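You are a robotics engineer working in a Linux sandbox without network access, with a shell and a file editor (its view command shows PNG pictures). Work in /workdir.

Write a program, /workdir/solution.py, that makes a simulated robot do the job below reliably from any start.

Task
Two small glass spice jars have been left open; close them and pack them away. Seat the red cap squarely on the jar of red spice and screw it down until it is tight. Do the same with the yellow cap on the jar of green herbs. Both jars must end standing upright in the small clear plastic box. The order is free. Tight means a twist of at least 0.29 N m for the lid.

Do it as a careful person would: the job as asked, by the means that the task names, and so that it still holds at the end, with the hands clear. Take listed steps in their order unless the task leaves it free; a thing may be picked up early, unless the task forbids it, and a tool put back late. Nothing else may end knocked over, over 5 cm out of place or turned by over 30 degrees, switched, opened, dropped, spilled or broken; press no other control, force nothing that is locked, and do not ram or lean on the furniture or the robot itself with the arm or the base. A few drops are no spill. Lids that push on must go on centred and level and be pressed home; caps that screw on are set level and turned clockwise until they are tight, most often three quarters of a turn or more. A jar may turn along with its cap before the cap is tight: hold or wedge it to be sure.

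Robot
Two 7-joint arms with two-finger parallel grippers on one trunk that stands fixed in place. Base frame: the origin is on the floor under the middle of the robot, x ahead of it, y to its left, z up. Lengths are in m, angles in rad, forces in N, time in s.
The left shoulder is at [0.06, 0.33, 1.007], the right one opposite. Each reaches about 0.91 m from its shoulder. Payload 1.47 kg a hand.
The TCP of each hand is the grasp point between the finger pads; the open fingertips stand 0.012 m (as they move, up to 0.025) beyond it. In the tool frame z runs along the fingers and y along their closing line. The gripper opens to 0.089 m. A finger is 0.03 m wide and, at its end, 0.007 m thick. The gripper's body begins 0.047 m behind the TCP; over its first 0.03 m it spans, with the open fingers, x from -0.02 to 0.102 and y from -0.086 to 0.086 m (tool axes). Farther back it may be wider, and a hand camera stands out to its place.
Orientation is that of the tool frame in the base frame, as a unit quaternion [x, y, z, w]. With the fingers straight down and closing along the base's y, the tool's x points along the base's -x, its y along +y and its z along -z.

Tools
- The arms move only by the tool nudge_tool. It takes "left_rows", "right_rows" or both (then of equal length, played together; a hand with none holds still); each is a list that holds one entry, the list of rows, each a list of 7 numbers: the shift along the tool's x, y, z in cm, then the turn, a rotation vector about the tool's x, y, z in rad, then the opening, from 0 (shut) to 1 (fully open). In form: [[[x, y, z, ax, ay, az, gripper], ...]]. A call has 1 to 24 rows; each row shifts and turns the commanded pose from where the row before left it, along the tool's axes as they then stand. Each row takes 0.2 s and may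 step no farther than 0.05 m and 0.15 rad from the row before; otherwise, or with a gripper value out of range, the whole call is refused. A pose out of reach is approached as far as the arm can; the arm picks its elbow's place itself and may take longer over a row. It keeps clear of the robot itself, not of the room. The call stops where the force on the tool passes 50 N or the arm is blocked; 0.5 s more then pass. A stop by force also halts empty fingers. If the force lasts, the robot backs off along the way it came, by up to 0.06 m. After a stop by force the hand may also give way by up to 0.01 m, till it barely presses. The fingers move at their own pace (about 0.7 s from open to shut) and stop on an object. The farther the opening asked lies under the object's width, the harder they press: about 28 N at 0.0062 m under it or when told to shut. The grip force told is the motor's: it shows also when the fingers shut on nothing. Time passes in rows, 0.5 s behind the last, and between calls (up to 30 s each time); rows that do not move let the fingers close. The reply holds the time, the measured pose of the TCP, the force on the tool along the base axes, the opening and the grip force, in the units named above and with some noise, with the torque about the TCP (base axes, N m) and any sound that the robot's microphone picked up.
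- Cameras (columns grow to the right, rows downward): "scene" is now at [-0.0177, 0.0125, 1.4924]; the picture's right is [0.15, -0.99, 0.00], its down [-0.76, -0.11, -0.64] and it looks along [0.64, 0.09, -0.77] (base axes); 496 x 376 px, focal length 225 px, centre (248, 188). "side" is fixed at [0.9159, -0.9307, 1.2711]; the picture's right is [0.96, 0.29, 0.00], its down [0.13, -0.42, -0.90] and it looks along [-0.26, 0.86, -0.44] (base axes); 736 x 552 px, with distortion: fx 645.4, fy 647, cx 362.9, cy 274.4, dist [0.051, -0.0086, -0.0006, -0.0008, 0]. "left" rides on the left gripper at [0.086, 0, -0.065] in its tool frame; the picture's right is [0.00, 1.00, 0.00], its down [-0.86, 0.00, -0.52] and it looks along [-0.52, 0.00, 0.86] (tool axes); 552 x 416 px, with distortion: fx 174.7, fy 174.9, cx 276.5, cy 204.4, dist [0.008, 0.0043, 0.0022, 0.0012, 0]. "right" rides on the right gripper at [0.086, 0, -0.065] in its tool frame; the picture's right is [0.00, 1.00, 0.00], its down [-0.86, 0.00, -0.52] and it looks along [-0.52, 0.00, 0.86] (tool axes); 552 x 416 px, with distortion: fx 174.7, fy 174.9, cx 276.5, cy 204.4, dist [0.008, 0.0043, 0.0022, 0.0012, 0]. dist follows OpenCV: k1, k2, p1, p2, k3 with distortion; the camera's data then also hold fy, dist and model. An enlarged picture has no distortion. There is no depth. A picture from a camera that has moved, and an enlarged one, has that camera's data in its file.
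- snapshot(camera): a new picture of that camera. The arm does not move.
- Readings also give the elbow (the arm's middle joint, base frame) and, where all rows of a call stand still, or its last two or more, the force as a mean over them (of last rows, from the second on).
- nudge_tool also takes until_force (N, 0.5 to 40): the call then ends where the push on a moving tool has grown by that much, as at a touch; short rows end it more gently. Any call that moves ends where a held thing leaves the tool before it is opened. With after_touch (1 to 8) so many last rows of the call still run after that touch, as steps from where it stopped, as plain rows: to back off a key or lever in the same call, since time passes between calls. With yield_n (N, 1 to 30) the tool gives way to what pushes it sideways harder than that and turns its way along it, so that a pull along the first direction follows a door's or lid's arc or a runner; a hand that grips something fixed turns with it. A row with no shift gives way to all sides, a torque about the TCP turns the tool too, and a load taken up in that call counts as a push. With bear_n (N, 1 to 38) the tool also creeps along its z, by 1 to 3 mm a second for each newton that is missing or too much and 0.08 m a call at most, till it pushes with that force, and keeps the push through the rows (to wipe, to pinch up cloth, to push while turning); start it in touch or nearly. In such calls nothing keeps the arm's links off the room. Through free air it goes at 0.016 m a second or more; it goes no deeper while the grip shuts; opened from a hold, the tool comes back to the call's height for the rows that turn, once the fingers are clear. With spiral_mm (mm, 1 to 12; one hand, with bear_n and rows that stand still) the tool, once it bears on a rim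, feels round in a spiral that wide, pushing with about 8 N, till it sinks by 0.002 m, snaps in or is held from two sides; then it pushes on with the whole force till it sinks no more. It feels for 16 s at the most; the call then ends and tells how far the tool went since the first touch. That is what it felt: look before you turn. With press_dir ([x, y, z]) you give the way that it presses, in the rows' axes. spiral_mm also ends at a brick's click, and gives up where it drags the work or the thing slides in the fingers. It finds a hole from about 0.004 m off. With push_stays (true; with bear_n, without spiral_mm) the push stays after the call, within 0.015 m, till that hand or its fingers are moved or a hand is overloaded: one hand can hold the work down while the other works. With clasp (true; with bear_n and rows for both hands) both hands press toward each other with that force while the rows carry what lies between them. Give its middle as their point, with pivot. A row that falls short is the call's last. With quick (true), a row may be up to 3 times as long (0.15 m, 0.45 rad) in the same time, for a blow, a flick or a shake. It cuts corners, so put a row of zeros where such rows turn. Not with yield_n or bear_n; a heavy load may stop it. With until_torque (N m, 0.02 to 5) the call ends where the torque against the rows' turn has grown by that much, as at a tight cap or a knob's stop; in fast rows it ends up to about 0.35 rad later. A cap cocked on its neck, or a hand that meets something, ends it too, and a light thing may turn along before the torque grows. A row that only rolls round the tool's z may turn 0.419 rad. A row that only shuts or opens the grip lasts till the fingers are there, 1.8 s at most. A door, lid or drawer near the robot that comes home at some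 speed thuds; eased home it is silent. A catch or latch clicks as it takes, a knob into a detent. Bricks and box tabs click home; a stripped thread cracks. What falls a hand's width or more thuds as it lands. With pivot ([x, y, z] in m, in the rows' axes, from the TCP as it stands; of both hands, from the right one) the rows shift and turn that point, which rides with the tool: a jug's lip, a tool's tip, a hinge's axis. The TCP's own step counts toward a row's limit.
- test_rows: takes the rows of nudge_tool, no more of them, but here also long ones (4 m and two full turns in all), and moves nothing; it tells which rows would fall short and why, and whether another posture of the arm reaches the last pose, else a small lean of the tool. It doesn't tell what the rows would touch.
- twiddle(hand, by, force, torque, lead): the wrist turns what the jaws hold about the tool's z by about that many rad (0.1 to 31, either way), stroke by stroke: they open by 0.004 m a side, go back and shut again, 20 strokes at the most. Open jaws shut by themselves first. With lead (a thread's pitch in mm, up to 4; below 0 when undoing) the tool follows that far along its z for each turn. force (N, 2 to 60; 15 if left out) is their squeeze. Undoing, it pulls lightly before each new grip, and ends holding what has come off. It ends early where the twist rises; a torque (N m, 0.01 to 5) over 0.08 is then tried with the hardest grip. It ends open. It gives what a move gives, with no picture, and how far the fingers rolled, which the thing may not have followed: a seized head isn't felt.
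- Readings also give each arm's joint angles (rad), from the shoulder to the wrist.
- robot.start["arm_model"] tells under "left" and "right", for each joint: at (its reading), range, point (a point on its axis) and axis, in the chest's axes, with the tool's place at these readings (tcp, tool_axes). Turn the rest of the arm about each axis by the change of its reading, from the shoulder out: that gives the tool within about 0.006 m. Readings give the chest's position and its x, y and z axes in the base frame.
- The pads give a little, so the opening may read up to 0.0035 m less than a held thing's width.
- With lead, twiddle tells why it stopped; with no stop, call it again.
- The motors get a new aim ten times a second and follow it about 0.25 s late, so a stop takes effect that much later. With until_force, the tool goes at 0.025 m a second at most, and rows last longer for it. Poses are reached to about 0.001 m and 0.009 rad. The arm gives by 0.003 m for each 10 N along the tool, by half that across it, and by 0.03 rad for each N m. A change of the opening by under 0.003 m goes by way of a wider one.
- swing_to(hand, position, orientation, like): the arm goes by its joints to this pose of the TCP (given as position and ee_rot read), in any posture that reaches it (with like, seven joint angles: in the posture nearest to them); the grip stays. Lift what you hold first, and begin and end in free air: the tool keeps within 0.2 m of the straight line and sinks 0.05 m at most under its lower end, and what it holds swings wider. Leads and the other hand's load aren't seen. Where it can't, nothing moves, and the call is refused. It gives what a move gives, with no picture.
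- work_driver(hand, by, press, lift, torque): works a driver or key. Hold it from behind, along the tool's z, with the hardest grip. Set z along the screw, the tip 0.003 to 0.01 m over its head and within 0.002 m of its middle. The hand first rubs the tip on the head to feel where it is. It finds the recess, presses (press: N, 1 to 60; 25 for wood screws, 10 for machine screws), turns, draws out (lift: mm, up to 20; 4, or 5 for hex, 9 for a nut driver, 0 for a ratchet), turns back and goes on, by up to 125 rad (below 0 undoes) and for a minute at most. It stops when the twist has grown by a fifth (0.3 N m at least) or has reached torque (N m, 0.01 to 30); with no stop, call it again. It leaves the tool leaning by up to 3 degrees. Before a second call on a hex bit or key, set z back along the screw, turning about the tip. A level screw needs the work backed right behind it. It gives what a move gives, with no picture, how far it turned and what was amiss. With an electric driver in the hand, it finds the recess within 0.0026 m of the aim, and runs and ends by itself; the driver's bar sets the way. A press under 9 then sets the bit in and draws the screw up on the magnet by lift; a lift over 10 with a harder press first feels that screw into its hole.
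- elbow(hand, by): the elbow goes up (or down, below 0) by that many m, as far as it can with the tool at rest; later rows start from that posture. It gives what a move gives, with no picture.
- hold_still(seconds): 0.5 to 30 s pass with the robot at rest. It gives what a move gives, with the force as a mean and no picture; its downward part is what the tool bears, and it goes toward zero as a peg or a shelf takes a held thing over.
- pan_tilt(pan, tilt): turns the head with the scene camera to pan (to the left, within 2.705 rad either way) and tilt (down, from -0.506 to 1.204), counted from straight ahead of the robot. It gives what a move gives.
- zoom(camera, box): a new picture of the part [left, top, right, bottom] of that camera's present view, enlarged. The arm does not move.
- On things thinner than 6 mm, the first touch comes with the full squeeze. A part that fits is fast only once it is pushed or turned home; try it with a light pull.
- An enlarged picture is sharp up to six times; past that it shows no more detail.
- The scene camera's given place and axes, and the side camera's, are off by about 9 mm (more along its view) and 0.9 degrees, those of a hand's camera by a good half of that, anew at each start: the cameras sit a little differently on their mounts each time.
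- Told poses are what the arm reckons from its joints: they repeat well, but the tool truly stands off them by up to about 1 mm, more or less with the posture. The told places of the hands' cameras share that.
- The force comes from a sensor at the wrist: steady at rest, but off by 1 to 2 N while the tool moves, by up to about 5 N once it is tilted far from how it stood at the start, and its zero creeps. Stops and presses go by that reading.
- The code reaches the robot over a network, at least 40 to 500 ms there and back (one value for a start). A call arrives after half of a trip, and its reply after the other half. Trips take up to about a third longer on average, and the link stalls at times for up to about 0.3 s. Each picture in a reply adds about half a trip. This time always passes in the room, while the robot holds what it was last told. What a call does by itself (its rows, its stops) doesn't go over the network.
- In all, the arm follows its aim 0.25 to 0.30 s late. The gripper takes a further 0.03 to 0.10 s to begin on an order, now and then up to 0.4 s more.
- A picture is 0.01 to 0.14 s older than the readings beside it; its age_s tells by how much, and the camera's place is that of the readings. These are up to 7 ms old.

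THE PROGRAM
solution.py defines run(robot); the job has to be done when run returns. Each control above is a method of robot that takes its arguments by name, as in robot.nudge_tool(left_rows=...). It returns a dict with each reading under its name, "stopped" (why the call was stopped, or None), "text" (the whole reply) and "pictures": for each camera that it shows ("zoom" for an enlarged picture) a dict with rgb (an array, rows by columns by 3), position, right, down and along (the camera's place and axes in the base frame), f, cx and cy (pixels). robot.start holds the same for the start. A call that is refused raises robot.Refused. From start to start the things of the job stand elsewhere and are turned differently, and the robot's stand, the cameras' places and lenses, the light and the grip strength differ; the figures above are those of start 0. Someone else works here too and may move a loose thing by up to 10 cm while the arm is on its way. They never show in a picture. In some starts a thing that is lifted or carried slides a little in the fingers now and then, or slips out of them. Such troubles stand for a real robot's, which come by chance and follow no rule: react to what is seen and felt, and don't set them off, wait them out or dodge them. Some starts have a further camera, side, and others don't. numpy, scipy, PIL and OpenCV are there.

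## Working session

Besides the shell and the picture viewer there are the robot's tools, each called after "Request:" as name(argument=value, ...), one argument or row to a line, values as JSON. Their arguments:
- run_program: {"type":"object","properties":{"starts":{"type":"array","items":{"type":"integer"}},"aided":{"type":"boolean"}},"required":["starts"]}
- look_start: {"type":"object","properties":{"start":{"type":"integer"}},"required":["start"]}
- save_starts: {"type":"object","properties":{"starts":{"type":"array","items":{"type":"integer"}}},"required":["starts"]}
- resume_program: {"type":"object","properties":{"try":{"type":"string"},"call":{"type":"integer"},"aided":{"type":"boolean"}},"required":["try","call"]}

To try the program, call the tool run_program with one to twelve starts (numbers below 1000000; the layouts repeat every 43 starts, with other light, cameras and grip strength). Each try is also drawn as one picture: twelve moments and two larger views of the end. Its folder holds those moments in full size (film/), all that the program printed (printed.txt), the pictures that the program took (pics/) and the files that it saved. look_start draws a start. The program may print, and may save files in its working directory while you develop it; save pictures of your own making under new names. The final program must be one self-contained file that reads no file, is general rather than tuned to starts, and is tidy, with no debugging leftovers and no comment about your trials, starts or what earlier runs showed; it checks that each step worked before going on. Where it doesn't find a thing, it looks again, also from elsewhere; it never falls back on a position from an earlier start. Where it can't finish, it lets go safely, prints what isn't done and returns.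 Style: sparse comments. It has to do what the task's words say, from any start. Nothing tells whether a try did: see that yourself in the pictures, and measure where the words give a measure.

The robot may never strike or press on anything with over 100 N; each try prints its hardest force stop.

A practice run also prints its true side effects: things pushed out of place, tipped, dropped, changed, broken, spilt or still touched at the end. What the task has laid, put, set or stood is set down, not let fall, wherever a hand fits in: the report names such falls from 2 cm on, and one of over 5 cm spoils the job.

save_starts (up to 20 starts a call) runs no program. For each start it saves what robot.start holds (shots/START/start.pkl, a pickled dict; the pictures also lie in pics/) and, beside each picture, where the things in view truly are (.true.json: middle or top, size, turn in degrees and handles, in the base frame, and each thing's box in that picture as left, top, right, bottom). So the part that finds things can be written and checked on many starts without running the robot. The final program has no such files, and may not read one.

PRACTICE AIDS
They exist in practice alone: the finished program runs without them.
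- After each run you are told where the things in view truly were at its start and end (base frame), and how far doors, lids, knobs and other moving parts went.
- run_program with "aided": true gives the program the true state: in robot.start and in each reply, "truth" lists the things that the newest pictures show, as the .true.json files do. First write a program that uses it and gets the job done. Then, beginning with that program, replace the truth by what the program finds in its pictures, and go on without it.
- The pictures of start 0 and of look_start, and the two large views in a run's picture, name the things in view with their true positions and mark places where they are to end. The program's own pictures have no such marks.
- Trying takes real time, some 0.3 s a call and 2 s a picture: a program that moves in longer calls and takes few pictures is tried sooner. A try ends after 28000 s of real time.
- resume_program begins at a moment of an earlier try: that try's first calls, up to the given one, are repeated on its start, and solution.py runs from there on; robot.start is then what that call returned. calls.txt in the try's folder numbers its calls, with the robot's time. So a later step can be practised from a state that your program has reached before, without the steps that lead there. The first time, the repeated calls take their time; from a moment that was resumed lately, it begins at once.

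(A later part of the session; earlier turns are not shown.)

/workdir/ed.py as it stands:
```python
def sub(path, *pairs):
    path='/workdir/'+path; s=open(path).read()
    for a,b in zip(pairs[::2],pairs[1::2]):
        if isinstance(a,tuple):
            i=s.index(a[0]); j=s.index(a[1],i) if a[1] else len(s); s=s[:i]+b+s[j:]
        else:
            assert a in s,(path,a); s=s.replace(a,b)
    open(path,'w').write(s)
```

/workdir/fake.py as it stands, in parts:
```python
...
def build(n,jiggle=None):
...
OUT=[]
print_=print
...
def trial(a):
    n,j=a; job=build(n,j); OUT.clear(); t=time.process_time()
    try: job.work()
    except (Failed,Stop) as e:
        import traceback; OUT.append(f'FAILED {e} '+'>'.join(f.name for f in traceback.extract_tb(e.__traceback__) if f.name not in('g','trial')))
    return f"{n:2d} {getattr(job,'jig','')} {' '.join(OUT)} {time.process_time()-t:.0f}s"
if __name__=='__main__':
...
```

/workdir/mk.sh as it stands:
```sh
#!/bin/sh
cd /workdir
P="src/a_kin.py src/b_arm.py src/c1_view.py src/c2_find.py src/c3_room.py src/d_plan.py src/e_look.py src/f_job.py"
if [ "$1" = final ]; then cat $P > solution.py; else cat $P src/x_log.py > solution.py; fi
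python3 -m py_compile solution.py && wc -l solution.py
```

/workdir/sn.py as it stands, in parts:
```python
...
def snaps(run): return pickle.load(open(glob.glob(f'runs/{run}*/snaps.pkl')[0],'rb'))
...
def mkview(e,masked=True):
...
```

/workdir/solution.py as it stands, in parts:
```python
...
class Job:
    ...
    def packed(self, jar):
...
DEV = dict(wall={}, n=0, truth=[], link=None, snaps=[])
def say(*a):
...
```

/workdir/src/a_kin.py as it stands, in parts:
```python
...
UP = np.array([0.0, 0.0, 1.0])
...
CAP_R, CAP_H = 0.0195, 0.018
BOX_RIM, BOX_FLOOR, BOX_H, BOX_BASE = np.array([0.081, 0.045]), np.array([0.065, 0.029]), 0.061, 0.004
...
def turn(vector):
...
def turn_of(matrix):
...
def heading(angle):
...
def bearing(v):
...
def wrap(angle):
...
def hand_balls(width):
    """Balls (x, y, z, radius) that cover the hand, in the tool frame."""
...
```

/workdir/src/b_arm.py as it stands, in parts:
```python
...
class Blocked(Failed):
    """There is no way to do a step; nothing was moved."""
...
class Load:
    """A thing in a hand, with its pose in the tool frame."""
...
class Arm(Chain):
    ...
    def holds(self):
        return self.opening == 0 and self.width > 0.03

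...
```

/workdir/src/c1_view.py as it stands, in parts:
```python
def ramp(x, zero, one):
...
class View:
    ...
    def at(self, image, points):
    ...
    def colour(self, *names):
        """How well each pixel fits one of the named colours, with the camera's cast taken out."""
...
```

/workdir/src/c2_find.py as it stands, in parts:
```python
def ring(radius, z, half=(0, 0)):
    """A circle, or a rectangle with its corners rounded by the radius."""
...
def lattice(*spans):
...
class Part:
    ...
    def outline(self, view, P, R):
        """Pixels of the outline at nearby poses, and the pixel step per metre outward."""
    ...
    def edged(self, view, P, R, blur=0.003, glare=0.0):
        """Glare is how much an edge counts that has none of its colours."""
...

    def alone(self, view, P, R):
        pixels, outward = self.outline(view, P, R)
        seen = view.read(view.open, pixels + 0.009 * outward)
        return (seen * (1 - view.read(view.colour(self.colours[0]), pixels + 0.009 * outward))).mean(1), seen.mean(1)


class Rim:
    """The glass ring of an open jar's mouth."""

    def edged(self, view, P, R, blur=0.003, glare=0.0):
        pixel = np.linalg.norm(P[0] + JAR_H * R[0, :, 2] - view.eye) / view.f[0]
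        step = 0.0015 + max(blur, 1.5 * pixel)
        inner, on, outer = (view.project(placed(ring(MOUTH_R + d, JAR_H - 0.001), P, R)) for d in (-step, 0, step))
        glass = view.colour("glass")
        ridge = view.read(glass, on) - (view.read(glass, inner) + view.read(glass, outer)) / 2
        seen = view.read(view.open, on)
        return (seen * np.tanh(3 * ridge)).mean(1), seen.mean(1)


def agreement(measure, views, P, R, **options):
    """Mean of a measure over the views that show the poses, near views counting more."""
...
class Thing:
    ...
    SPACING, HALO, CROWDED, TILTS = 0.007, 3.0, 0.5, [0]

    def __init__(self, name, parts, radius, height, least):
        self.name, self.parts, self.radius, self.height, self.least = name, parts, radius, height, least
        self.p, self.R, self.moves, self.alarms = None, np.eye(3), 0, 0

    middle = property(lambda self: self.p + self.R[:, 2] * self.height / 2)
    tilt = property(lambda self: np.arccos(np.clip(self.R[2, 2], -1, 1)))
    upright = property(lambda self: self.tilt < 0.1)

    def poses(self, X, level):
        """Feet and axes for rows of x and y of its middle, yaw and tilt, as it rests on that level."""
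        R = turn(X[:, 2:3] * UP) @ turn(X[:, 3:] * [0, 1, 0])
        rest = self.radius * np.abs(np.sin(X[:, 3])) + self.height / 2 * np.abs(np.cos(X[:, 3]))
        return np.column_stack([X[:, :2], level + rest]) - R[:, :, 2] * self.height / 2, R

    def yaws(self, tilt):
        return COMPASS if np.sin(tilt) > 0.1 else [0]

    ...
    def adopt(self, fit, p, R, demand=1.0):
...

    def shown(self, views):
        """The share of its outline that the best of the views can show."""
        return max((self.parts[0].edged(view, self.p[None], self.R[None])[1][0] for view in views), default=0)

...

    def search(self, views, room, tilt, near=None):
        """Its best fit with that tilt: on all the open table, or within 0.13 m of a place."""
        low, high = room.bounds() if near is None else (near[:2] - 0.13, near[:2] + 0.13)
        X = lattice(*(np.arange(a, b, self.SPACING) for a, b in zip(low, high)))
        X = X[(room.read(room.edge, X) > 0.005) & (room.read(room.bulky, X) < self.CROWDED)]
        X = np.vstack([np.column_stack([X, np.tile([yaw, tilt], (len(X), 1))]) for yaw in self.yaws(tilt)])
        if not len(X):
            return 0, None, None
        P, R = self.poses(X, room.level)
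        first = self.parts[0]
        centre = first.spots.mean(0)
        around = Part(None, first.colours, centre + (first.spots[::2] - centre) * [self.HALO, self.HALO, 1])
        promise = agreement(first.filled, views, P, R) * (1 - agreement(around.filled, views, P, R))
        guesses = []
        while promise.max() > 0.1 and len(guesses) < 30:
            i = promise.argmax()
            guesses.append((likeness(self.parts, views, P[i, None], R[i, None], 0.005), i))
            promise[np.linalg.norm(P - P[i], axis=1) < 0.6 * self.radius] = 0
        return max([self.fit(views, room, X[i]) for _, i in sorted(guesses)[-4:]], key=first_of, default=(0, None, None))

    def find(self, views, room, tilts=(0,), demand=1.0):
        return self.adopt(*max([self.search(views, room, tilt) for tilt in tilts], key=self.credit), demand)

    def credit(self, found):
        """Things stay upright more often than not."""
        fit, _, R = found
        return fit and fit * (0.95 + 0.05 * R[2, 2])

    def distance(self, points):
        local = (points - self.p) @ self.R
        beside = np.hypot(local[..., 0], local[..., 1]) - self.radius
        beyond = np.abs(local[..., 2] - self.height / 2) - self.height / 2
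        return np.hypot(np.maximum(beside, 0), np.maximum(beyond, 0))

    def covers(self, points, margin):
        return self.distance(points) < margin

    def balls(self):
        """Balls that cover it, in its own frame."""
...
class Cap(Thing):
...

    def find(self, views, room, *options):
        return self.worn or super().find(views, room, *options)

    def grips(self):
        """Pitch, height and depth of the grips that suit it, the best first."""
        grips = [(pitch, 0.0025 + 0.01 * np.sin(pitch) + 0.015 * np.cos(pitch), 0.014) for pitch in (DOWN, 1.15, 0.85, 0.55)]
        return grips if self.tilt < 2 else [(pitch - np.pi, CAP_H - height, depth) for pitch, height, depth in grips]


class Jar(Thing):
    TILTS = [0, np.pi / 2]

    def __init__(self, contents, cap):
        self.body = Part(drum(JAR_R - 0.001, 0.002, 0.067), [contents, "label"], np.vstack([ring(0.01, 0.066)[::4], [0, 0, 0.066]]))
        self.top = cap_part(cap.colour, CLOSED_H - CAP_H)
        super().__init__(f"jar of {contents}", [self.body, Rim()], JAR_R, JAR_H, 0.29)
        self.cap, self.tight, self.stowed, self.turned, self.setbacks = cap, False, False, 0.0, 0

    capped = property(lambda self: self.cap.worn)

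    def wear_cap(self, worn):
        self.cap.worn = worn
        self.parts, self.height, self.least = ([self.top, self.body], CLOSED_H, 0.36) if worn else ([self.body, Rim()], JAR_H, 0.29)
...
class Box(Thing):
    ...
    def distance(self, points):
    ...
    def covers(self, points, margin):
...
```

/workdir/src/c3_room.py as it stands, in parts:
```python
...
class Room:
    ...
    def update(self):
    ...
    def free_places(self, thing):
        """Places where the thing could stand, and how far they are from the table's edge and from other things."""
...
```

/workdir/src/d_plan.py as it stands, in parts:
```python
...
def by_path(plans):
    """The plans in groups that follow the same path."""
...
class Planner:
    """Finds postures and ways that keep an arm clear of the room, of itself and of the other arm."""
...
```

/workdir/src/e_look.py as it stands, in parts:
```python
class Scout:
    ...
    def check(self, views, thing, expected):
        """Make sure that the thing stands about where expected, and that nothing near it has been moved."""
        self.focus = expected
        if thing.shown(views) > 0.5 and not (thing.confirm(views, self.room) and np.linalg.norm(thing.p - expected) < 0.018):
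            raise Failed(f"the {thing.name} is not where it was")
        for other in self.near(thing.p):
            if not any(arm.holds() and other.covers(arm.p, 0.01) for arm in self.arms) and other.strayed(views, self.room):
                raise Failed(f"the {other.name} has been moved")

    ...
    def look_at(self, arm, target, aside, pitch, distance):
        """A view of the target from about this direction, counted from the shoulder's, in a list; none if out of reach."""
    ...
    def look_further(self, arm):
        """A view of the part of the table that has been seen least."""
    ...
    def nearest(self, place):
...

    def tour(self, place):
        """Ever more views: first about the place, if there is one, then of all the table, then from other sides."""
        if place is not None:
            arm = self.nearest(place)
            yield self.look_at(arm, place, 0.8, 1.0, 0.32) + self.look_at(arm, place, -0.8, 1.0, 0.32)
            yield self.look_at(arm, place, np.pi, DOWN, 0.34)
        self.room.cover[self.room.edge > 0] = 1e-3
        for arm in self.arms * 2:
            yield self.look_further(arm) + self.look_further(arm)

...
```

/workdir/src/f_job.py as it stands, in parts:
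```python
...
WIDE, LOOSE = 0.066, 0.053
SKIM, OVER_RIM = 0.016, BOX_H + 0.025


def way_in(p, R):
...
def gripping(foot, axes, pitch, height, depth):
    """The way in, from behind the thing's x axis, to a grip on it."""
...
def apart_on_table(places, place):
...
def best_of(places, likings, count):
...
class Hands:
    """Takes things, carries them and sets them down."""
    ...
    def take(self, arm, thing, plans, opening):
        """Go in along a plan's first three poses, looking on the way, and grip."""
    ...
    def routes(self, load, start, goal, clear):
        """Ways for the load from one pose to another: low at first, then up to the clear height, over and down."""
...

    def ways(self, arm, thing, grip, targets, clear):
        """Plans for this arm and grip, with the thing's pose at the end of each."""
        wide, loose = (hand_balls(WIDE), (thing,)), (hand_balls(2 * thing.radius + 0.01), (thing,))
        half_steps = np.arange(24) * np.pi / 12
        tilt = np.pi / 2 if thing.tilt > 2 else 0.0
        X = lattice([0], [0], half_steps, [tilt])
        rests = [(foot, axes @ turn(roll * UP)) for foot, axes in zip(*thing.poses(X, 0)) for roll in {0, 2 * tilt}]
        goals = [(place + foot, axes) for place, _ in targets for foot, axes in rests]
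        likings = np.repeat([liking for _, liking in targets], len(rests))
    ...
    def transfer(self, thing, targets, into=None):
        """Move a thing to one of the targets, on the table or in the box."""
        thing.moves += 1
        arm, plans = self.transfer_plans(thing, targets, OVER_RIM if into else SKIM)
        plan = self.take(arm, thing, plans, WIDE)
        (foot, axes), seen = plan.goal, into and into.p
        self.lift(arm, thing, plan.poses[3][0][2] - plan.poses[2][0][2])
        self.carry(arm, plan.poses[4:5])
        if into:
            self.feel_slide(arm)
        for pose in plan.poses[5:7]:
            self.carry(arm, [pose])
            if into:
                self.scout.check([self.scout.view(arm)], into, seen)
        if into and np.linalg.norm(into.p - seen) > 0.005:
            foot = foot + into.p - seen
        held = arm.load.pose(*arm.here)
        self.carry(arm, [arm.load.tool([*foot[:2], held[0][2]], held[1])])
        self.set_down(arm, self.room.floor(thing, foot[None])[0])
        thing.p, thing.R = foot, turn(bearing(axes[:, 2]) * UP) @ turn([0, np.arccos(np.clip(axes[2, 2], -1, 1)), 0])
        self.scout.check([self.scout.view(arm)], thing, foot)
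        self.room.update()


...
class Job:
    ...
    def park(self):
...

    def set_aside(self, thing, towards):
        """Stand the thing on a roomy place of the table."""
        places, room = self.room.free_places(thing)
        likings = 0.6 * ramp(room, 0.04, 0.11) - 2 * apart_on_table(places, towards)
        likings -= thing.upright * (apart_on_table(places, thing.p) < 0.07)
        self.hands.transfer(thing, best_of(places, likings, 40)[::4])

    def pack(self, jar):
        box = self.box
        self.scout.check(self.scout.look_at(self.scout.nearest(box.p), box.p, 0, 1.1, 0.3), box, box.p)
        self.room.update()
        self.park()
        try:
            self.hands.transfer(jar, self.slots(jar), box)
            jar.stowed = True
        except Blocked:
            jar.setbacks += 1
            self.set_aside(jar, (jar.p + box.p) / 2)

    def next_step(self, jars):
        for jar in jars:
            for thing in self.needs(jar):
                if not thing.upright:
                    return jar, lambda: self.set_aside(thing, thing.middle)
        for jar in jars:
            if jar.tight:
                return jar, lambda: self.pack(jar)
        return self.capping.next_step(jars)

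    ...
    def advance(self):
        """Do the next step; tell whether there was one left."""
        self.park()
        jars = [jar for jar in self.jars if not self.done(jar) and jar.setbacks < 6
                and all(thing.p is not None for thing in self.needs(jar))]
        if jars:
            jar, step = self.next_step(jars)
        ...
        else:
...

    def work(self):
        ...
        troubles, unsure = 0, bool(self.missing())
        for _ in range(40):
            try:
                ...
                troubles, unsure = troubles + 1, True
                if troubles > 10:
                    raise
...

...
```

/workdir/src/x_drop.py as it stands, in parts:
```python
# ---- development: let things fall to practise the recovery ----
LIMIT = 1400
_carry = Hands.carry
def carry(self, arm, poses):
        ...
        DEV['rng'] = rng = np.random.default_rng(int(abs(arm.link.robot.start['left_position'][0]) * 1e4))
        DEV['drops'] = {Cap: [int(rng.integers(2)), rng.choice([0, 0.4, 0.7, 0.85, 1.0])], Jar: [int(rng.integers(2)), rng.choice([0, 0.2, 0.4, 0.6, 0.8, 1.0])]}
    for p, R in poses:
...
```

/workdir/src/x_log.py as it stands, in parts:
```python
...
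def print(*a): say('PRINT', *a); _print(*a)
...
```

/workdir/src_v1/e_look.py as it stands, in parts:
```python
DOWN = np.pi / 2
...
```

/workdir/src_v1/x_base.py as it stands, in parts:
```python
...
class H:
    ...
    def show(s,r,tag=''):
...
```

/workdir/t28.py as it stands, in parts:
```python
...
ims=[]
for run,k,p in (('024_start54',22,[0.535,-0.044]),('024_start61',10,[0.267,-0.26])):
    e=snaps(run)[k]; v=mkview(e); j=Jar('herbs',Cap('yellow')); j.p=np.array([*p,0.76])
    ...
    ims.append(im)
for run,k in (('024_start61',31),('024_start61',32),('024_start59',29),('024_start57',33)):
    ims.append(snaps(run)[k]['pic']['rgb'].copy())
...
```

```bash
cd /workdir && cp -r src src_v2 && cat > e1.py <<'EOF'
from ed import sub
sub('src/b_arm.py', 'return self.opening == 0 and self.width > 0.03', 'return self.opening == 0 and self.width > 0.008')
sub('src/c2_find.py',
'''    upright = property(lambda self: self.tilt < 0.1)
''', '''    upright = property(lambda self: self.tilt < 0.1)
    lying = property(lambda self: 1.2 < self.tilt < 2)
''',
('    def shown(self, views):', '    def search(self'),
'''    def shown(self, views, p):
        """The share of its outline at that place which the best of the views can show."""
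        return max((self.parts[0].edged(view, p[None], self.R[None])[1][0] for view in views), default=0)

    def stance(self):
        return [*self.middle[:2], bearing(self.R[:, 1]) - np.pi / 2, self.tilt]

    def rival(self, views, room):
        """How well it fits another place nearby."""
        fit, p, _ = self.search(views, room, self.tilt, self.p)
        return fit if fit and np.linalg.norm(p - self.p) > 0.02 and self.shown(views, p) > 0.7 else 0

    def confirm(self, views, room):
        """Whether the views show it about where it was: clearly, or faintly but nowhere better. Each alarm makes the next harder."""
        found, demand = self.fit(views, room, self.stance()), 0.85 ** min(self.alarms, 2)
        there = self.adopt(*found, demand) or found[0] > 0.6 * demand * self.least and found[0] > 0.8 * self.rival(views, room)
        self.alarms += not there
        return there

    def strayed(self, views, room):
        """Whether the views show it somewhere else instead."""
        gone = self.fit(views, room, self.stance())[0] < 0.8 * self.least
        elsewhere = gone and self.rival(views, room) > (1.2 + 0.4 * self.alarms) * self.least
        self.alarms += elsewhere
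        return elsewhere

''',
('    def credit(self, found):', '    def distance(self, points):\n        local'),
'''    def credit(self, found):
        """Things stay upright more often than not, and nothing rests with a slight lean."""
        fit, _, R = found
        return fit and fit * (1 if R[2, 2] > 0.9999 else 0.93 * (R[2, 2] < 0.97))

    def grips(self, lay):
        """Pitch, height and depth of the grips that suit it, the best first: to lay it down, or else to stand it."""
        if not lay:
            return self.standing_grips() if self.tilt < 2 else []
        if self.tilt > 2:
            return [(pitch - np.pi, self.height - height, depth) for pitch, height, depth in self.standing_grips()]
        return [(side - lean, self.height / 2, 0.014) for lean in (0, 0.45, 0.85) for side in (0, np.pi)]

''',
('    def find(self, views, room, *options):\n        return self.worn or', 'class Jar(Thing):'),
'''    def find(self, views, room, *options):
        if self.worn or not super().find(views, room, *options):
            return self.worn
        if self.upright and self.hollow(views, room):
            self.p, self.R = self.p + CAP_H * UP, turn([0, np.pi, 0])
        return True

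    def hollow(self, views, room):
        """Upside down, it is darker within its upper rim than on it."""
        rings, shades = np.array([ring(radius, CAP_H) for radius in (0.011, 0.013, 0.0165, 0.018)]), []
        for view in views:
            fit, p, _ = self.fit([view], room, self.stance())
            if fit > 0.5 and self.shown([view], p) > 0.95 and np.linalg.norm(view.eye - p) < 0.45:
                light = view.at(view.tint, p + rings)[..., 2]
                shades.append(np.mean(light[2:].max(0) - light[:2].mean(0)))
        return len(shades) > 0 and np.mean(shades) > 0.05

    def standing_grips(self):
        return [(pitch, 0.0025 + 0.01 * np.sin(pitch) + 0.015 * np.cos(pitch), 0.014) for pitch in (DOWN, 1.15, 0.85, 0.55)]


''',
'''class Jar(Thing):
    TILTS = [0, np.pi / 2]
''', '''class Jar(Thing):
    TILTS = [0, 0.6, np.pi / 2]
''',
'''    def grips(self):
        heights = [0.052] if not self.upright else''', '''    def standing_grips(self):
        heights = [0.052] if self.lying else''')
sub('src/e_look.py',
'thing.shown(views) > 0.5', 'thing.shown(views, thing.p) > 0.5',
('    def tour(self, place):', None),
'''    def look_around(self, place):
        arm = self.nearest(place)
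        return sum((self.look_at(arm, place, *way) for way in ((0.8, 1.0, 0.32), (-0.8, 1.0, 0.32), (np.pi, DOWN, 0.32))), [])

    def tour(self, place):
        """Ever more views: first about the place, if there is one, then of all the table, then from other sides."""
        if place is not None:
            yield self.look_around(place)
        self.room.cover[self.room.edge > 0] = 1e-3
        for arm in self.arms * 2:
            yield self.look_further(arm) + self.look_further(arm)

    def seek(self, missing):
        """Look until the missing things, and all near the place last worked at, are found anew, upright or not."""
        near = [] if self.focus is None else self.near(self.focus)
        sought = lost = [thing for thing in self.things if thing in missing + near]
        views = []
        for more, demand in zip(self.tour(self.focus), (1.2, 1.15, 1.1, 1.05, 1.0)):
            views += more
            self.room.update()
            if len(views) > 1:
                lost = [thing for thing in lost if not thing.find(views, self.room, thing.TILTS, demand)]
            if not lost:
                break
        for thing in lost:
            thing.p = None
        self.room.update()
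        for thing in sought:
            if thing in missing and thing.p is not None and (self.focus is None or np.linalg.norm(thing.p - self.focus) > 0.15):
                thing.find(self.look_around(thing.p), self.room, thing.TILTS)
        self.room.update()
''')
sub('src/f_job.py',
('    def ways(self, arm, thing, grip, targets, clear):', '        (foot, axes), seen = plan.goal'),
'''    def openings(self, thing):
        """How wide to reach for the thing, and how wide to plan with: round a jar that lies in the box, the fingers may brush its walls."""
        boxed = thing.lying and self.room.floor(thing, thing.middle[None])[0] > self.room.level
        return (2 * thing.radius + 0.008, 0.02) if boxed else (WIDE, WIDE)

    def goals(self, arm, thing, targets, lay):
        """Poses at the targets, with likings. What lies is easiest to stand up with its top towards the arm."""
        goals = []
        for place, liking in targets:
            yaws = np.linspace(-1.6, 1.6, 13) if lay else HALF_STEPS
            rests = thing.poses(lattice([0], [0], yaws + lay * bearing(arm.shoulder - place), [lay * np.pi / 2]), 0)
            goals += [((place + foot, axes @ turn(roll * UP)), liking - 0.25 * lay * abs(yaw))
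                      for yaw, foot, axes in zip(yaws, *rests) for roll in {0, lay * np.pi}]
        goals, likings = zip(*goals)
        return goals, np.array(likings) - max(likings)

    def ways(self, arm, thing, grip, goals, likings, clear):
        """Plans for this arm and grip, with the thing's pose at the end of each."""
        width = self.openings(thing)[1]
        wide, rising, loose = ((hand_balls(w), (thing,)) for w in (width, min(width, 2 * thing.radius + 0.01), 2 * thing.radius + 0.01))
        ends = by_path(self.planner.plans(arm, [gripping(*goal, *grip) for goal in goals], [loose] * 3, likings))[:6]
        if not ends:
            return []
        starts = [(thing.p, thing.R @ turn(roll * UP)) for roll in HALF_STEPS]
        paths, likes, endings = [], [], []
        for first, *_ in by_path(self.planner.plans(arm, [gripping(*start, *grip) for start in starts], [wide] * 3))[:8]:
            load = Load(thing, first.poses[2], starts[first.index])
            laden = np.vstack([hand_balls(2 * thing.radius), load.balls()]), (thing,)
            askew = abs(first.poses[2][1][2, 1])
            for last, *_ in ends:
                spin = np.linalg.norm(turn_of(first.poses[2][1].T @ last.poses[2][1]))
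                for route, liking in self.routes(load, starts[first.index], goals[last.index], clear):
                    paths.append(first.poses + route + last.poses[::-1])
                    likes.append(liking + likings[last.index] - 0.06 * spin - 0.5 * askew)
                    endings.append(last.index)
        if not paths:
            return []
        plans = self.planner.plans(arm, paths, [wide] * 3 + [rising] + [laden] * 3 + [loose] * 3, likes)
        for plan in plans:
            plan.goal, plan.merit = goals[endings[plan.index]], min(plan.ease, 0.6) + likes[plan.index]
        return plans

    def transfer_plans(self, thing, targets, clear, lay):
        """An arm, and its ways to move a thing to one of the targets, which are places with likings."""
        options = []
        for rank, grip in enumerate(thing.grips(lay) if targets else []):
            for arm in self.arms:
                plans = self.ways(arm, thing, grip, *self.goals(arm, thing, targets, lay), clear)
                options += [(plans[0].merit - 0.01 * rank, arm, plans)] if plans else []
            if options and max(options, key=first_of)[0] > 0.33 - 0.03 * rank:
                break
        if not options:
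            raise Blocked(f"there is no way to move the {thing.name}")
        return max(options, key=first_of)[1:]

    def transfer(self, thing, targets, into=None, lay=False):
        """Stand a thing at one of the targets, on the table or in the box, or lay it there."""
        thing.moves += 1
        arm, plans = self.transfer_plans(thing, targets, OVER_RIM if into else SKIM, lay)
        plan = self.take(arm, thing, plans, self.openings(thing)[0])
''',
'''SKIM, OVER_RIM = 0.016, BOX_H + 0.025
''', '''SKIM, OVER_RIM = 0.016, BOX_H + 0.025
HALF_STEPS = np.arange(24) * np.pi / 12
''',
('    def set_aside(self, thing, towards):', '    def pack(self, jar):'),
'''    def set_aside(self, thing, towards, lay=False):
        """Move the thing to a roomy place of the table."""
        places, room = self.room.free_places(thing)
        likings = 0.6 * ramp(room, 0.04, 0.11) - 2 * apart_on_table(places, towards)
        likings -= thing.upright * (apart_on_table(places, thing.p) < 0.07)
        self.hands.transfer(thing, best_of(places, likings, 40)[::4], lay=lay)

    def stand_up(self, thing):
        """What the hand cannot turn upright at once, it first lays on its side nearer by."""
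        try:
            self.set_aside(thing, thing.middle)
        except Blocked:
            shoulder = self.scout.nearest(thing.middle).shoulder
            self.set_aside(thing, shoulder + 0.4 * heading(bearing(thing.middle - shoulder)), True)

''',
'return jar, lambda: self.set_aside(thing, thing.middle)', 'return jar, lambda: self.stand_up(thing)',
'jar.setbacks < 6', 'jar.setbacks < 8',
'for _ in range(40):', 'for _ in range(60):',
'if troubles > 10:', 'if troubles > 14:')
EOF
python e1.py && ./mk.sh && cat > t30.py <<'EOF'
"""finders on the seek views of the runs with falls"""
from sn import *
np.set_printoptions(precision=3,suppress=True)
class Rm:
    level=0.7592; edge=0; bulky=1
    def __init__(s,c): s.c=np.array(c)
    def floor(s,t,P): return np.full(len(P),s.level+(0.004 if len(s.c)>2 else 0))
    def read(s,m,X): return np.full(len(X),1.0 if m==0 else 0.0)
    def bounds(s): return s.c[:2]-0.12,s.c[:2]+0.12
def tr(e,name,c):
    t=[x for x in e['truth'] or [] if x['name'].startswith(name) and 'centre' in x]; t.sort(key=lambda x:np.linalg.norm(np.array(x['centre'][:2])-c[:2])); return t and (t[0]['centre'],t[0]['tilt'])
for run,idx,kind,c in (('024_start45',(43,44),'yellow',(.5,-.28)),('024_start45',(58,59),'yellow',(.5,-.28)),('024_start47',(34,35),'red',(.63,-.06)),('024_start47',(52,53),'red',(.6,0)),('024_start47',(24,25),'red',(.63,-.1)),('024_start61',(31,32),'yellow',(.35,-.25)),
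        ('024_start57',(15,16),'red',(.57,-.07)),('024_start57',(15,16,17),'red',(.57,-.07)),('024_start57',(18,19,20),'red',(.57,-.07)),('024_start54',(36,37),'yellow',(.5,0)),('024_start59',(15,16),'red',(.58,0)),
        ('024_start59',(28,29),'spice',(.82,-.3,1)),('024_start59',(28,29,30),'spice',(.82,-.3,1)),('024_start59',(38,39),'spice',(.82,-.3,1)),('024_start54',(52,53),'herbs',(.81,-.3,1)),('024_start54',(52,53,54),'spice',(.81,-.3,1)),('024_start45',(20,21,22),'spice',(.38,-.75)),('024_start50',(21,22),'herbs',(.76,-.24,1))):
    S=snaps(run); V=[mkview(S[k]) for k in idx]; t=time.process_time()
    if kind in('red','yellow'): th=Cap(kind); name='lid'
    else: th=Jar(kind,Cap('red' if kind=='spice' else 'yellow')); th.wear_cap(True); th.tight=True; name={'spice':'pap','herbs':'ore'}[kind]
    fits=[th.search(V,Rm(c),x) for x in th.TILTS]
    ok=th.find(V,Rm(c),th.TILTS)
    print(run,idx,kind,ok,[(round(f[0],2),round(np.degrees(np.arccos(min(1,f[2][2,2]))))) for f in fits if f[0]],ok and (th.middle,round(np.degrees(th.tilt))),ok and tr(S[idx[-1]],name,th.middle),f'{time.process_time()-t:.0f}s')
EOF
OMP_NUM_THREADS=1 python t30.py | sed 's/np.float64//g; s/array//g'
```

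```text
1786 solution.py
024_start45 (43, 44) yellow True [((0.76), 0), ((0.74), 90)] (([ 0.505, -0.182,  0.768]), 180) ([0.504, -0.185, 0.769], 180) 1s
024_start45 (58, 59) yellow True [((0.81), 0), ((0.74), 90)] (([ 0.502, -0.185,  0.768]), 180) ([0.503, -0.186, 0.769], 180) 1s
024_start47 (34, 35) red True [((0.79), 0), ((0.71), 90)] (([ 0.647, -0.077,  0.768]), 180) ([0.646, -0.077, 0.769], 180) 1s
024_start47 (52, 53) red False [((0.1), 0), ((0.12), 90)] False False 1s
024_start47 (24, 25) red True [((0.77), 0), ((0.65), 90)] (([ 0.644, -0.105,  0.768]), 0) ([0.644, -0.106, 0.769], 0) 1s
024_start61 (31, 32) yellow True [((0.78), 0), ((0.79), 90)] (([ 0.393, -0.168,  0.768]), 180) ([0.394, -0.168, 0.769], 180) 1s
024_start57 (15, 16) red True [((0.57), 0), ((0.58), 90)] (([ 0.572, -0.076,  0.768]), 0) ([0.571, -0.075, 0.769], 0) 1s
024_start57 (15, 16, 17) red True [((0.56), 0), ((0.6), 90)] (([ 0.572, -0.076,  0.768]), 0) ([0.571, -0.075, 0.769], 0) 1s
024_start57 (18, 19, 20) red True [((0.56), 0), ((0.57), 90)] (([ 0.572, -0.076,  0.768]), 0) ([0.571, -0.075, 0.769], 0) 1s
024_start54 (36, 37) yellow True [((0.79), 0), ((0.66), 90)] (([ 0.486, -0.043,  0.768]), 0) ([0.488, -0.043, 0.769], 0) 1s
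024_start59 (15, 16) red True [((0.69), 0), ((0.61), 90)] (([ 0.702, -0.098,  0.768]), 0) ([0.702, -0.098, 0.769], 0) 1s
024_start59 (28, 29) spice True [((0.4), 0), ((0.69), 42), ((0.34), 90)] (([ 0.845, -0.3  ,  0.816]), 42) ([0.847, -0.301, 0.814], 37) 3s
024_start59 (28, 29, 30) spice True [((0.41), 0), ((0.69), 42), ((0.3), 90)] (([ 0.845, -0.3  ,  0.816]), 42) ([0.847, -0.301, 0.814], 37) 4s
024_start59 (38, 39) spice True [((0.66), 0), ((0.65), 25), ((0.3), 90)] (([ 0.858, -0.308,  0.815]), 0) ([0.858, -0.308, 0.814], 0) 3s
024_start54 (52, 53) herbs True [((0.66), 0), ((0.68), 13), ((0.32), 90)] (([ 0.803, -0.328,  0.815]), 0) ([0.805, -0.33, 0.814], 0) 3s
024_start54 (52, 53, 54) spice True [((0.64), 0), ((0.66), 15), ((0.32), 90)] (([ 0.823, -0.274,  0.815]), 0) ([0.825, -0.275, 0.814], 0) 4s
024_start45 (20, 21, 22) spice True [((0.14), 0), ((0.25), 57), ((0.57), 90)] (([ 0.296, -0.778,  0.781]), 90) ([0.296, -0.78, 0.781], 91) 4s
024_start50 (21, 22) herbs True [((0.19), 0), ((0.43), 66), ((0.72), 90)] (([ 0.755, -0.246,  0.785]), 90) ([0.755, -0.244, 0.786], 90) 2s
```

```bash
cd /workdir && cat > e2.py <<'EOF'
from ed import sub
sub('src/c2_find.py',
('    def alone(self, view, P, R):', 'class Rim:'),
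'''    def alone(self, view, P, R, margin=0.009):
        pixels, outward = self.outline(view, P, R)
        seen = view.read(view.open, pixels + margin * outward)
        return (seen * (1 - view.read(view.colour(self.colours[0]), pixels + margin * outward))).mean(1), seen.mean(1)


''',
('    def find(self, views, room, tilts=(0,), demand=1.0):', '    def grips(self, lay):'),
'''    def find(self, views, room, tilts=(0,), demand=1.0):
        options = [self.search(views, room, tilt) for tilt in tilts]
        return self.adopt(*max(options, key=lambda option: option[0] and self.credit(views, *option)), demand)

    def credit(self, views, fit, p, R):
        """The right tilt fits snugly. Things stay upright more often than not, and nothing rests with a slight lean."""
        snug = agreement(self.parts[0].alone, views, p[None], R[None], margin=0.0025)[0]
        return fit * snug * (1 if R[2, 2] > 0.9999 else 0.93 * (R[2, 2] < 0.97))

''')
sub('t30.py', "[(round(f[0],2),round(", "[(round(f[0],2),round(th.credit(V,*f),2),round(")
EOF
python e2.py && OMP_NUM_THREADS=1 python t30.py | sed 's/np.float64//g; s/array//g; s/(\([0-9.]*\))/\1/g'
```

```text
024_start45 (43, 44) yellow True [(0.76, 0.47, 0), (0.74, 0.36, 90)] (([ 0.505, -0.182,  0.768]), 180) ([0.504, -0.185, 0.769], 180) 1s
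024_start45 (58, 59) yellow True [(0.81, 0.33, 0), (0.74, 0.19, 90)] (([ 0.502, -0.185,  0.768]), 180) ([0.503, -0.186, 0.769], 180) 0s
024_start47 (34, 35) red True [(0.79, 0.65, 0), (0.71, 0.25, 90)] (([ 0.647, -0.077,  0.768]), 180) ([0.646, -0.077, 0.769], 180) 1s
024_start47 (52, 53) red False [(0.1, 0.08, 0), (0.12, 0.09, 90)] False False 0s
024_start47 (24, 25) red True [(0.77, 0.7, 0), (0.65, 0.31, 90)] (([ 0.644, -0.105,  0.768]), 0) ([0.644, -0.106, 0.769], 0) 1s
024_start61 (31, 32) yellow True [(0.78, 0.41, 0), (0.79, 0.35, 90)] (([ 0.393, -0.168,  0.768]), 180) ([0.394, -0.168, 0.769], 180) 1s
024_start57 (15, 16) red True [(0.57, 0.49, 0), (0.58, 0.3, 90)] (([ 0.572, -0.076,  0.768]), 0) ([0.571, -0.075, 0.769], 0) 1s
024_start57 (15, 16, 17) red True [(0.56, 0.5, 0), (0.6, 0.38, 90)] (([ 0.572, -0.076,  0.768]), 0) ([0.571, -0.075, 0.769], 0) 1s
024_start57 (18, 19, 20) red True [(0.56, 0.49, 0), (0.57, 0.37, 90)] (([ 0.572, -0.076,  0.768]), 0) ([0.571, -0.075, 0.769], 0) 1s
024_start54 (36, 37) yellow True [(0.79, 0.63, 0), (0.66, 0.26, 90)] (([ 0.486, -0.043,  0.768]), 0) ([0.488, -0.043, 0.769], 0) 0s
024_start59 (15, 16) red True [(0.69, 0.62, 0), (0.61, 0.41, 90)] (([ 0.702, -0.098,  0.768]), 0) ([0.702, -0.098, 0.769], 0) 1s
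024_start59 (28, 29) spice True [(0.4, 0.34, 0), (0.69, 0.5, 42), (0.34, 0.18, 90)] (([ 0.845, -0.3  ,  0.816]), 42) ([0.847, -0.301, 0.814], 37) 2s
024_start59 (28, 29, 30) spice True [(0.41, 0.35, 0), (0.69, 0.49, 42), (0.3, 0.17, 90)] (([ 0.845, -0.3  ,  0.816]), 42) ([0.847, -0.301, 0.814], 37) 5s
024_start59 (38, 39) spice True [(0.66, 0.57, 0), (0.65, 0.5, 25), (0.3, 0.13, 90)] (([ 0.858, -0.308,  0.815]), 0) ([0.858, -0.308, 0.814], 0) 3s
024_start54 (52, 53) herbs True [(0.66, 0.57, 0), (0.68, 0.0, 13), (0.32, 0.15, 90)] (([ 0.803, -0.328,  0.815]), 0) ([0.805, -0.33, 0.814], 0) 3s
024_start54 (52, 53, 54) spice True [(0.64, 0.51, 0), (0.66, 0.48, 15), (0.32, 0.15, 90)] (([ 0.823, -0.274,  0.815]), 0) ([0.825, -0.275, 0.814], 0) 5s
024_start45 (20, 21, 22) spice True [(0.14, 0.13, 0), (0.25, 0.2, 57), (0.57, 0.5, 90)] (([ 0.296, -0.778,  0.781]), 90) ([0.296, -0.78, 0.781], 91) 4s
024_start50 (21, 22) herbs True [(0.19, 0.15, 0), (0.43, 0.29, 66), (0.72, 0.56, 90)] (([ 0.755, -0.246,  0.785]), 90) ([0.755, -0.244, 0.786], 90) 2s
```

```bash
cd /workdir && sed -i 's/margin=0.0025/margin=0.003/' src/c2_find.py && cat > fake2.py <<'EOF'
"""fake2.py KIND [layouts]: planning after a fall"""
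from fake import *
def pose(th,job,xy,yaw,tilt):
    P,R=th.poses(np.array([[*xy[:2],yaw,tilt]]),job.room.floor(th,np.array([[*xy[:2],0.76]]))[0]); th.p,th.R=P[0],R[0]
def spot(job,th,centre,lo,hi,rng,yaw,tilt):
    for _ in range(500):
        p=centre+rng.uniform(lo,hi)*heading(rng.uniform(0,6.28)); pose(th,job,p,yaw,tilt)
        b=th.balls(); c=b[:,:3]@th.R.T+th.p
        if job.room.read(job.room.edge,c).min()>0.02 and (job.room.distance(c*[1,1,0]+0.775*UP,[th])-0.009).min()>0.004 and not job.box.covers(c,0.0).any(): return
def fall(a):
    kind,n=a; job=build(n); rng=np.random.default_rng(n); OUT.clear(); t=time.process_time(); jar=job.jars[n%2]; other=job.jars[1-n%2]; yaw=rng.uniform(0,6.28); box=job.box
    if kind in('flip','wheel'): th=jar.cap; spot(job,th,jar.p,0.045,0.15,rng,yaw,np.pi if kind=='flip' else np.pi/2)
    else:
        th=jar; jar.wear_cap(True); jar.tight=True
        if kind=='lie': spot(job,th,box.p,0.07,0.18,rng,yaw,np.pi/2)
        if kind=='boxed': pose(th,job,box.p+box.R[:,1]*rng.uniform(-0.006,0.006)+box.R[:,0]*rng.uniform(-0.01,0.01),bearing(box.R[:,0])+np.pi*rng.integers(2),np.pi/2)
        if kind=='lean': s=rng.choice([-1,1]); pose(th,job,box.p+box.R[:,0]*s*0.04,bearing(s*box.R[:,0])+rng.uniform(-0.4,0.4),rng.uniform(0.45,0.8))
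    sh=job.scout.nearest(th.p).shoulder; info=f"d{apart_on_table(th.middle,sh):.2f} yaw{np.degrees(wrap(bearing(th.R[:,2])-bearing(sh-th.p))):.0f}"
    try:
        for k in range(4):
            if th.upright: break
            job.park(); job.stand_up(th); OUT.append(f'[{np.degrees(th.tilt):.0f}]')
        if not th.upright: OUT.append('FAILED endless')
    except (Failed,Stop) as e: OUT.append(f'FAILED {e}')
    return f"{n:2d} {info} {' '.join(OUT)} {time.process_time()-t:.0f}s"
if __name__=='__main__':
    from multiprocessing import Pool
    with Pool(2) as p:
        for r in p.imap(fall,[(sys.argv[1],int(n)) for n in sys.argv[2:] or range(0,43,2)]): print_(r,flush=True)
EOF
export OMP_NUM_THREADS=1; time python fake2.py flip 0 3 6 9 12 15 18 21 24 27 30 33; python fake2.py lie 0 1 2 3 4 5 6 7 8 9 10 11 12 13 14 25 33 39
```

```text
 0 d0.59 yaw73 red:r32h28>26cm^13(0.30) [90] red:l58h31>1cm^2(0.31) [0] 12s
 3 d0.55 yaw-120 yel:l32h28>18cm^2(1.00) [90] yel:r90h33>3cm^2(0.63) [90] yel:r58h31>1cm^2(0.89) [0] 32s
 6 d0.50 yaw47 red:l32h28>23cm^9(0.13) [90] red:l58h31>1cm^5(0.35) [0] 9s
 9 d0.48 yaw157 yel:r32h28>10cm^2(0.90) [90] yel:l58h31>1cm^2(0.09) [0] 15s
12 d0.51 yaw-70 red:l32h28>2cm^2(0.86) [90] red:l58h31>1cm^5(0.97) [0] 15s
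15 d0.45 yaw99 yel:l32h28>3cm^2(0.83) [90] yel:l58h31>1cm^2(0.62) [0] 19s
18 d0.31 yaw-51 red:r32h28>9cm^2(0.50) [90] red:r58h31>1cm^2(0.60) [0] 15s
21 d0.50 yaw140 yel:l32h28>16cm^13(0.78) [90] yel:l58h31>1cm^2(0.84) [0] 15s
24 d0.51 yaw-28 red:r32h28>17cm^2(0.67) [90] red:r75h33>1cm^2(0.66) [90] red:r58h31>1cm^2(1.00) [0] 23s
27 d0.53 yaw81 yel:l32h28>9cm^5(0.93) [90] yel:l58h31>1cm^5(0.65) [0] 11s
30 d0.63 yaw-123 red:l32h28>9cm^2(1.00) [90] red:r90h33>28cm^5(1.00) [90] red:l58h31>1cm^2(0.94) [0] 24s
33 d0.63 yaw11 yel:l32h28>25cm^9(0.86) [90] yel:r58h31>1cm^2(1.00) [0] 15s
 0 d0.82 yaw39 spi:r60h34>8cm^2(0.16) [0] 6s
 1 d0.45 yaw32 her:r56h30>6cm^5(0.85) [0] 4s
 2 d0.62 yaw-25 FAILED there is no way to move the jar of spice 5s
 3 d0.84 yaw-162 her:r60h34>41cm^9(0.09) [90] her:r66h31>5cm^2(0.81) [0] 22s
 4 d0.93 yaw156 FAILED there is no way to move the jar of spice 6s
 5 d0.62 yaw146 FAILED there is no way to move the jar of herbs 9s
 6 d0.81 yaw-5 spi:r64h34>26cm^5(0.49) [90] spi:r56h30>5cm^2(0.97) [0] 21s
 7 d0.90 yaw35 FAILED there is no way to move the jar of herbs 9s
 8 d0.69 yaw-75 spi:r56h30>6cm^2(0.99) [0] 8s
 9 d0.95 yaw138 FAILED there is no way to move the jar of herbs 3s
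10 d0.88 yaw147 FAILED there is no way to move the jar of spice 8s
11 d0.84 yaw-132 FAILED there is no way to move the jar of herbs 5s
12 d0.91 yaw-105 FAILED there is no way to move the jar of spice 10s
13 d0.71 yaw160 her:r90h35>14cm^13(0.45) [90] her:l56h30>5cm^5(1.00) [0] 21s
14 d0.61 yaw96 spi:r90h35>10cm^2(0.87) [90] spi:l56h30>5cm^5(1.00) [0] 15s
25 d0.35 yaw-110 her:r90h35>15cm^2(0.01) [90] her:r74h31>4cm^2(0.38) [0] 28s
33 d0.99 yaw-18 FAILED there is no way to move the jar of herbs 5s
39 d0.93 yaw-3 FAILED there is no way to move the jar of herbs 12s
real	1m49.871s
user	3m25.093s
sys	0m3.883s
```

```bash
cd /workdir && export OMP_NUM_THREADS=1; sed -i 's/info=f"d{apart/b=th.balls(); c=b[:,:3]@th.R.T+th.p; info=f"gap{box.outside(c,1).min()*1000-9:.0f}\/{(job.room.distance(c,[th,box]).min())*1000-9:.0f} d{apart/' fake2.py; python fake2.py lie 2 5 11 15 16 17 18 19 20 22 23 26 28 29; echo; python fake2.py boxed 1 2 3 5 6 8 13 14 20 25;  echo; python fake2.py lean 0 1 2 3 5 6 8 13 14 20 25 33; echo;  python fake2.py wheel 0 1 2 3 5 6 8 13 14 20 25 33
```

```text
 2 gap1/181 d0.62 yaw-25 FAILED there is no way to move the jar of spice 6s
 5 gap-7/4 d0.62 yaw146 FAILED there is no way to move the jar of herbs 9s
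11 gap0/119 d0.84 yaw-132 FAILED there is no way to move the jar of herbs 7s
15 gap32/54 d0.75 yaw53 her:r64h35>8cm^5(0.76) [0] 15s
16 gap50/67 d0.89 yaw25 FAILED there is no way to move the jar of spice 9s
17 gap-2/107 d0.70 yaw108 her:r75h35>27cm^9(1.00) [90] her:l56h30>5cm^2(1.00) [0] 39s
18 gap30/165 d0.40 yaw7 spi:r56h30>9cm^2(0.88) [0] 6s
19 gap60/50 d0.74 yaw-44 her:r56h30>5cm^2(0.61) [0] 9s
20 gap25/49 d0.54 yaw-33 spi:r56h30>14cm^2(0.16) [0] 9s
22 gap76/9 d0.79 yaw5 FAILED there is no way to move the jar of spice 6s
23 gap0/33 d0.84 yaw56 FAILED there is no way to move the jar of herbs 11s
26 gap35/143 d0.84 yaw-2 FAILED there is no way to move the jar of spice 8s
28 gap2/161 d0.85 yaw120 FAILED there is no way to move the jar of spice 6s
29 gap13/59 d0.81 yaw-166 her:r64h34>51cm^9(0.68) [90] her:l56h30>5cm^5(1.00) [0] 18s

 1 gap-51/157 d0.47 yaw150 her:r90h39>19cm^9(0.11) [90] her:r56h30>5cm^2(0.53) [0] 15s
 2 gap-53/113 d0.61 yaw-30 spi:r90h39>22cm^9(0.12) [90] spi:r56h30>5cm^2(0.84) [0] 16s
 3 gap-52/133 d0.72 yaw46 FAILED there is no way to move the jar of herbs 11s
 5 gap-52/88 d0.57 yaw84 her:r90h39>8cm^9(0.11) [90] her:r56h30>5cm^2(0.84) [0] 16s
 6 gap-53/155 d0.70 yaw124 spi:r90h39>15cm^9(0.09) [90] spi:r56h30>5cm^2(1.00) [0] 27s
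 8 gap-51/208 d0.73 yaw120 FAILED there is no way to move the jar of spice 13s
13 gap-51/110 d0.67 yaw6 her:r90h39>37cm^9(0.11) [90] her:l56h30>5cm^2(1.00) [0] 30s
14 gap-54/159 d0.70 yaw6 FAILED there is no way to move the jar of spice 14s
20 gap-53/140 d0.55 yaw-29 spi:r64h39>26cm^9(0.01) [0] 7s
25 gap-51/149 d0.24 yaw67 her:r90h39>20cm^9(0.09) [90] her:l56h30>5cm^2(0.47) [0] 26s

 0 gap-54/143 d0.89 yaw130 FAILED there is no way to move the jar of spice 17s
 1 gap-54/128 d0.43 yaw-43 her:r86h95>17cm^9(0.43) [0] 50s
 2 gap-53/109 d0.65 yaw163 spi:r76h106>17cm^9(0.77) [0] 14s
 3 gap-54/163 d0.69 yaw63 her:r11h93>15cm^9(0.45) [0] 31s
 5 gap-53/128 d0.57 yaw91 her:r83h104>18cm^9(0.74) [0] 13s
 6 gap-54/174 d0.67 yaw-59 spi:r57h102>18cm^9(0.58) [0] 37s
 8 gap-53/203 d0.76 yaw115 spi:r65h101>20cm^9(0.38) [0] 39s
13 gap-53/135 d0.70 yaw-159 her:r80h105>17cm^9(0.73) [0] 11s
14 gap-54/199 d0.67 yaw15 spi:r88h97>15cm^9(0.49) [0] 54s
20 gap-54/135 d0.58 yaw131 spi:r85h102>18cm^9(0.66) [0] 11s
25 gap-54/142 d0.25 yaw-119 her:l57h102>18cm^9(0.57) [0] 58s
33 gap-53/94 d0.85 yaw-1 her:r18h98>15cm^9(0.57) [0] 15s

 0 gap438/37 d0.59 yaw72 red:r90h33>26cm^5(0.54) [90] red:l58h31>1cm^2(0.94) [0] 26s
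 1 gap378/64 d0.41 yaw-10 yel:l58h31>6cm^2(0.62) [0] 9s
 2 gap345/43 d0.29 yaw-72 red:r75h33>11cm^2(0.96) [90] red:r58h31>1cm^2(0.16) [0] 16s
 3 gap273/53 d0.55 yaw-119 yel:r90h33>12cm^2(1.00) [90] yel:l58h31>1cm^2(0.89) [0] 29s
 5 gap442/33 d0.40 yaw92 yel:r58h31>9cm^2(0.31) [0] 8s
 6 gap225/24 d0.50 yaw46 red:r58h31>2cm^2(0.05) [0] 9s
 8 gap352/44 d0.53 yaw-29 red:l58h31>9cm^2(0.59) [0] 9s
13 gap329/31 d0.45 yaw161 yel:l58h31>7cm^5(0.37) [0] 10s
14 gap262/9 d0.57 yaw152 FAILED there is no way to move the red cap 12s
20 gap381/32 d0.29 yaw-82 FAILED there is no way to move the red cap 11s
25 gap474/12 d0.31 yaw-98 yel:l58h31>18cm^9(0.58) [0] 7s
33 gap342/72 d0.63 yaw-51 yel:l90h33>25cm^5(1.00) [90] yel:r58h31>1cm^2(1.00) [0] 24s
```

```bash
cd /workdir && export OMP_NUM_THREADS=1; cat > e3.py <<'EOF'
from ed import sub
sub('src/f_job.py',
('    def openings(self, thing):', '    def goals(self'),
'''    def openings(self, thing):
        """How wide to reach for the thing, and how wide to plan with: round a jar that lies in the box, the fingers may brush its walls."""
        if not thing.lying:
            return WIDE, WIDE
        narrow = 2 * thing.radius + 0.01
        return narrow, 0.02 if self.room.floor(thing, thing.middle[None])[0] > self.room.level else narrow

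''')
EOF
python e3.py; cat > t31.py <<'EOF'
from fake2 import *
_p=Planner.plans
def pl(s,arm,paths,hands,*a,**k):
    r=_p(s,arm,paths,hands,*a,**k); 
    if arm.side=='right' and len(hands)>1: OUT.append(f"{len(paths)}x{len(hands)}:{len(r)}")
    return r
Planner.plans=pl
_w=Hands.ways
def w(s,arm,th,grip,*a):
    if arm.side=='right': OUT.append(f'\n  {grip[0]:.2f}')
    return _w(s,arm,th,grip,*a)
Hands.ways=w
for n in (26,2): print_(fall(('lie',n)))
EOF
python t31.py
```

```text
26 gap35/143 d0.84 yaw-2 
  1.57 240x3:0 
  1.15 240x3:0 
  0.85 240x3:120 24x3:0 
  0.60 240x3:117 24x3:0 
  0.42 240x3:122 24x3:0 
  0.28 240x3:67 24x3:0 
  0.46 240x3:126 24x3:0 
  0.00 260x3:159 24x3:0 
  3.14 260x3:200 24x3:0 
  -0.45 260x3:149 24x3:0 
  2.69 260x3:200 24x3:0 
  -0.85 260x3:149 24x3:0 
  2.29 260x3:189 24x3:0 FAILED there is no way to move the jar of spice 9s
 2 gap1/181 d0.62 yaw-25 
  1.57 240x3:0 
  1.15 240x3:0 
  0.85 240x3:10 24x3:0 
  0.60 240x3:2 24x3:0 
  0.42 240x3:0 
  0.28 240x3:1 24x3:0 
  0.46 240x3:0 
  0.00 260x3:187 24x3:0 
  3.14 260x3:199 24x3:0 
  -0.45 260x3:151 24x3:0 
  2.69 260x3:152 24x3:0 
  -0.85 260x3:94 24x3:0 
  2.29 260x3:146 24x3:0 FAILED there is no way to move the jar of spice 6s
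```

```bash
cd /workdir && python - <<'EOF'
from ed import sub
sub('src/x_drop.py', "rng.choice([0, 0.4, 0.7, 0.85, 1.0])", "rng.choice([0.6, 0.7, 0.7, 0.8])", "rng.choice([0, 0.2, 0.4, 0.6, 0.8, 1.0])", "rng.choice([0, 0.2, 0.4, 0.6, 0.8])", "LIMIT = 1400", "LIMIT = 1600")
EOF
cat > src/x_move.py <<'EOF'


# ---- development: a wrong belief stands for a thing that was moved ----
def shift(job, thing, rng):
    for _ in range(200):
        p = thing.p + rng.uniform(0.03, 0.1) * heading(rng.uniform(0, 6.28)); room = job.room
        if room.read(room.edge, p[None])[0] > 0.04 and room.distance(p[None] + 0.015 * UP, [thing])[0] > (0.09 if thing is job.box else 0.04) and (thing is job.box or not job.box.covers(p, 0.03)):
            say('SHIFT', thing.name, (p - thing.p) * 1000)
            for jar in job.jars:
                if thing is job.box and job.packed(jar): jar.p = jar.p + p - thing.p
            thing.p = p; return
_next = Job.next_step
def next_step(self, jars):
    rng = DEV.setdefault('rng2', np.random.default_rng(int(abs(self.arms[0].link.robot.start['left_position'][1]) * 1e4)))
    DEV['steps'] = DEV.get('steps', -1) + 1
    if DEV['steps'] == 0: DEV['box'] = rng.integers(4); shift(self, [self.jars[0], self.jars[1], self.jars[0].cap, self.jars[1].cap][rng.integers(4)], rng)
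    return _next(self, jars)
Job.next_step = next_step
_slots = Job.slots
def slots(self, jar):
    DEV['box'] -= 1
    if DEV['box'] == -1: shift(self, self.box, DEV['rng2'])
    return _slots(self, jar)
Job.slots = slots
EOF
./mk.sh && cat src/x_drop.py src/x_move.py >> solution.py && python -m py_compile solution.py && OMP_NUM_THREADS=1 python fake.py - 0 25
```

```text
1789 solution.py
 0  spi:l10(1.00) red:r90(1.00) spi:r34h99>60cm^2(0.90) | her:r10(0.53) yel:l90(0.46) her:r49h101>65cm^2(0.73) | 77s
25  spi:l90h76>11cm^2(1.00) her:l90h76>7cm^2(0.98) her:r10(0.89) yel:l90(0.61) her:r90h103>51cm^5(0.69) | red:r90h26>35cm^2(0.68) spi:l10(0.75) red:r90(0.68) spi:r90h103>25cm^13(0.62) | 192s
```

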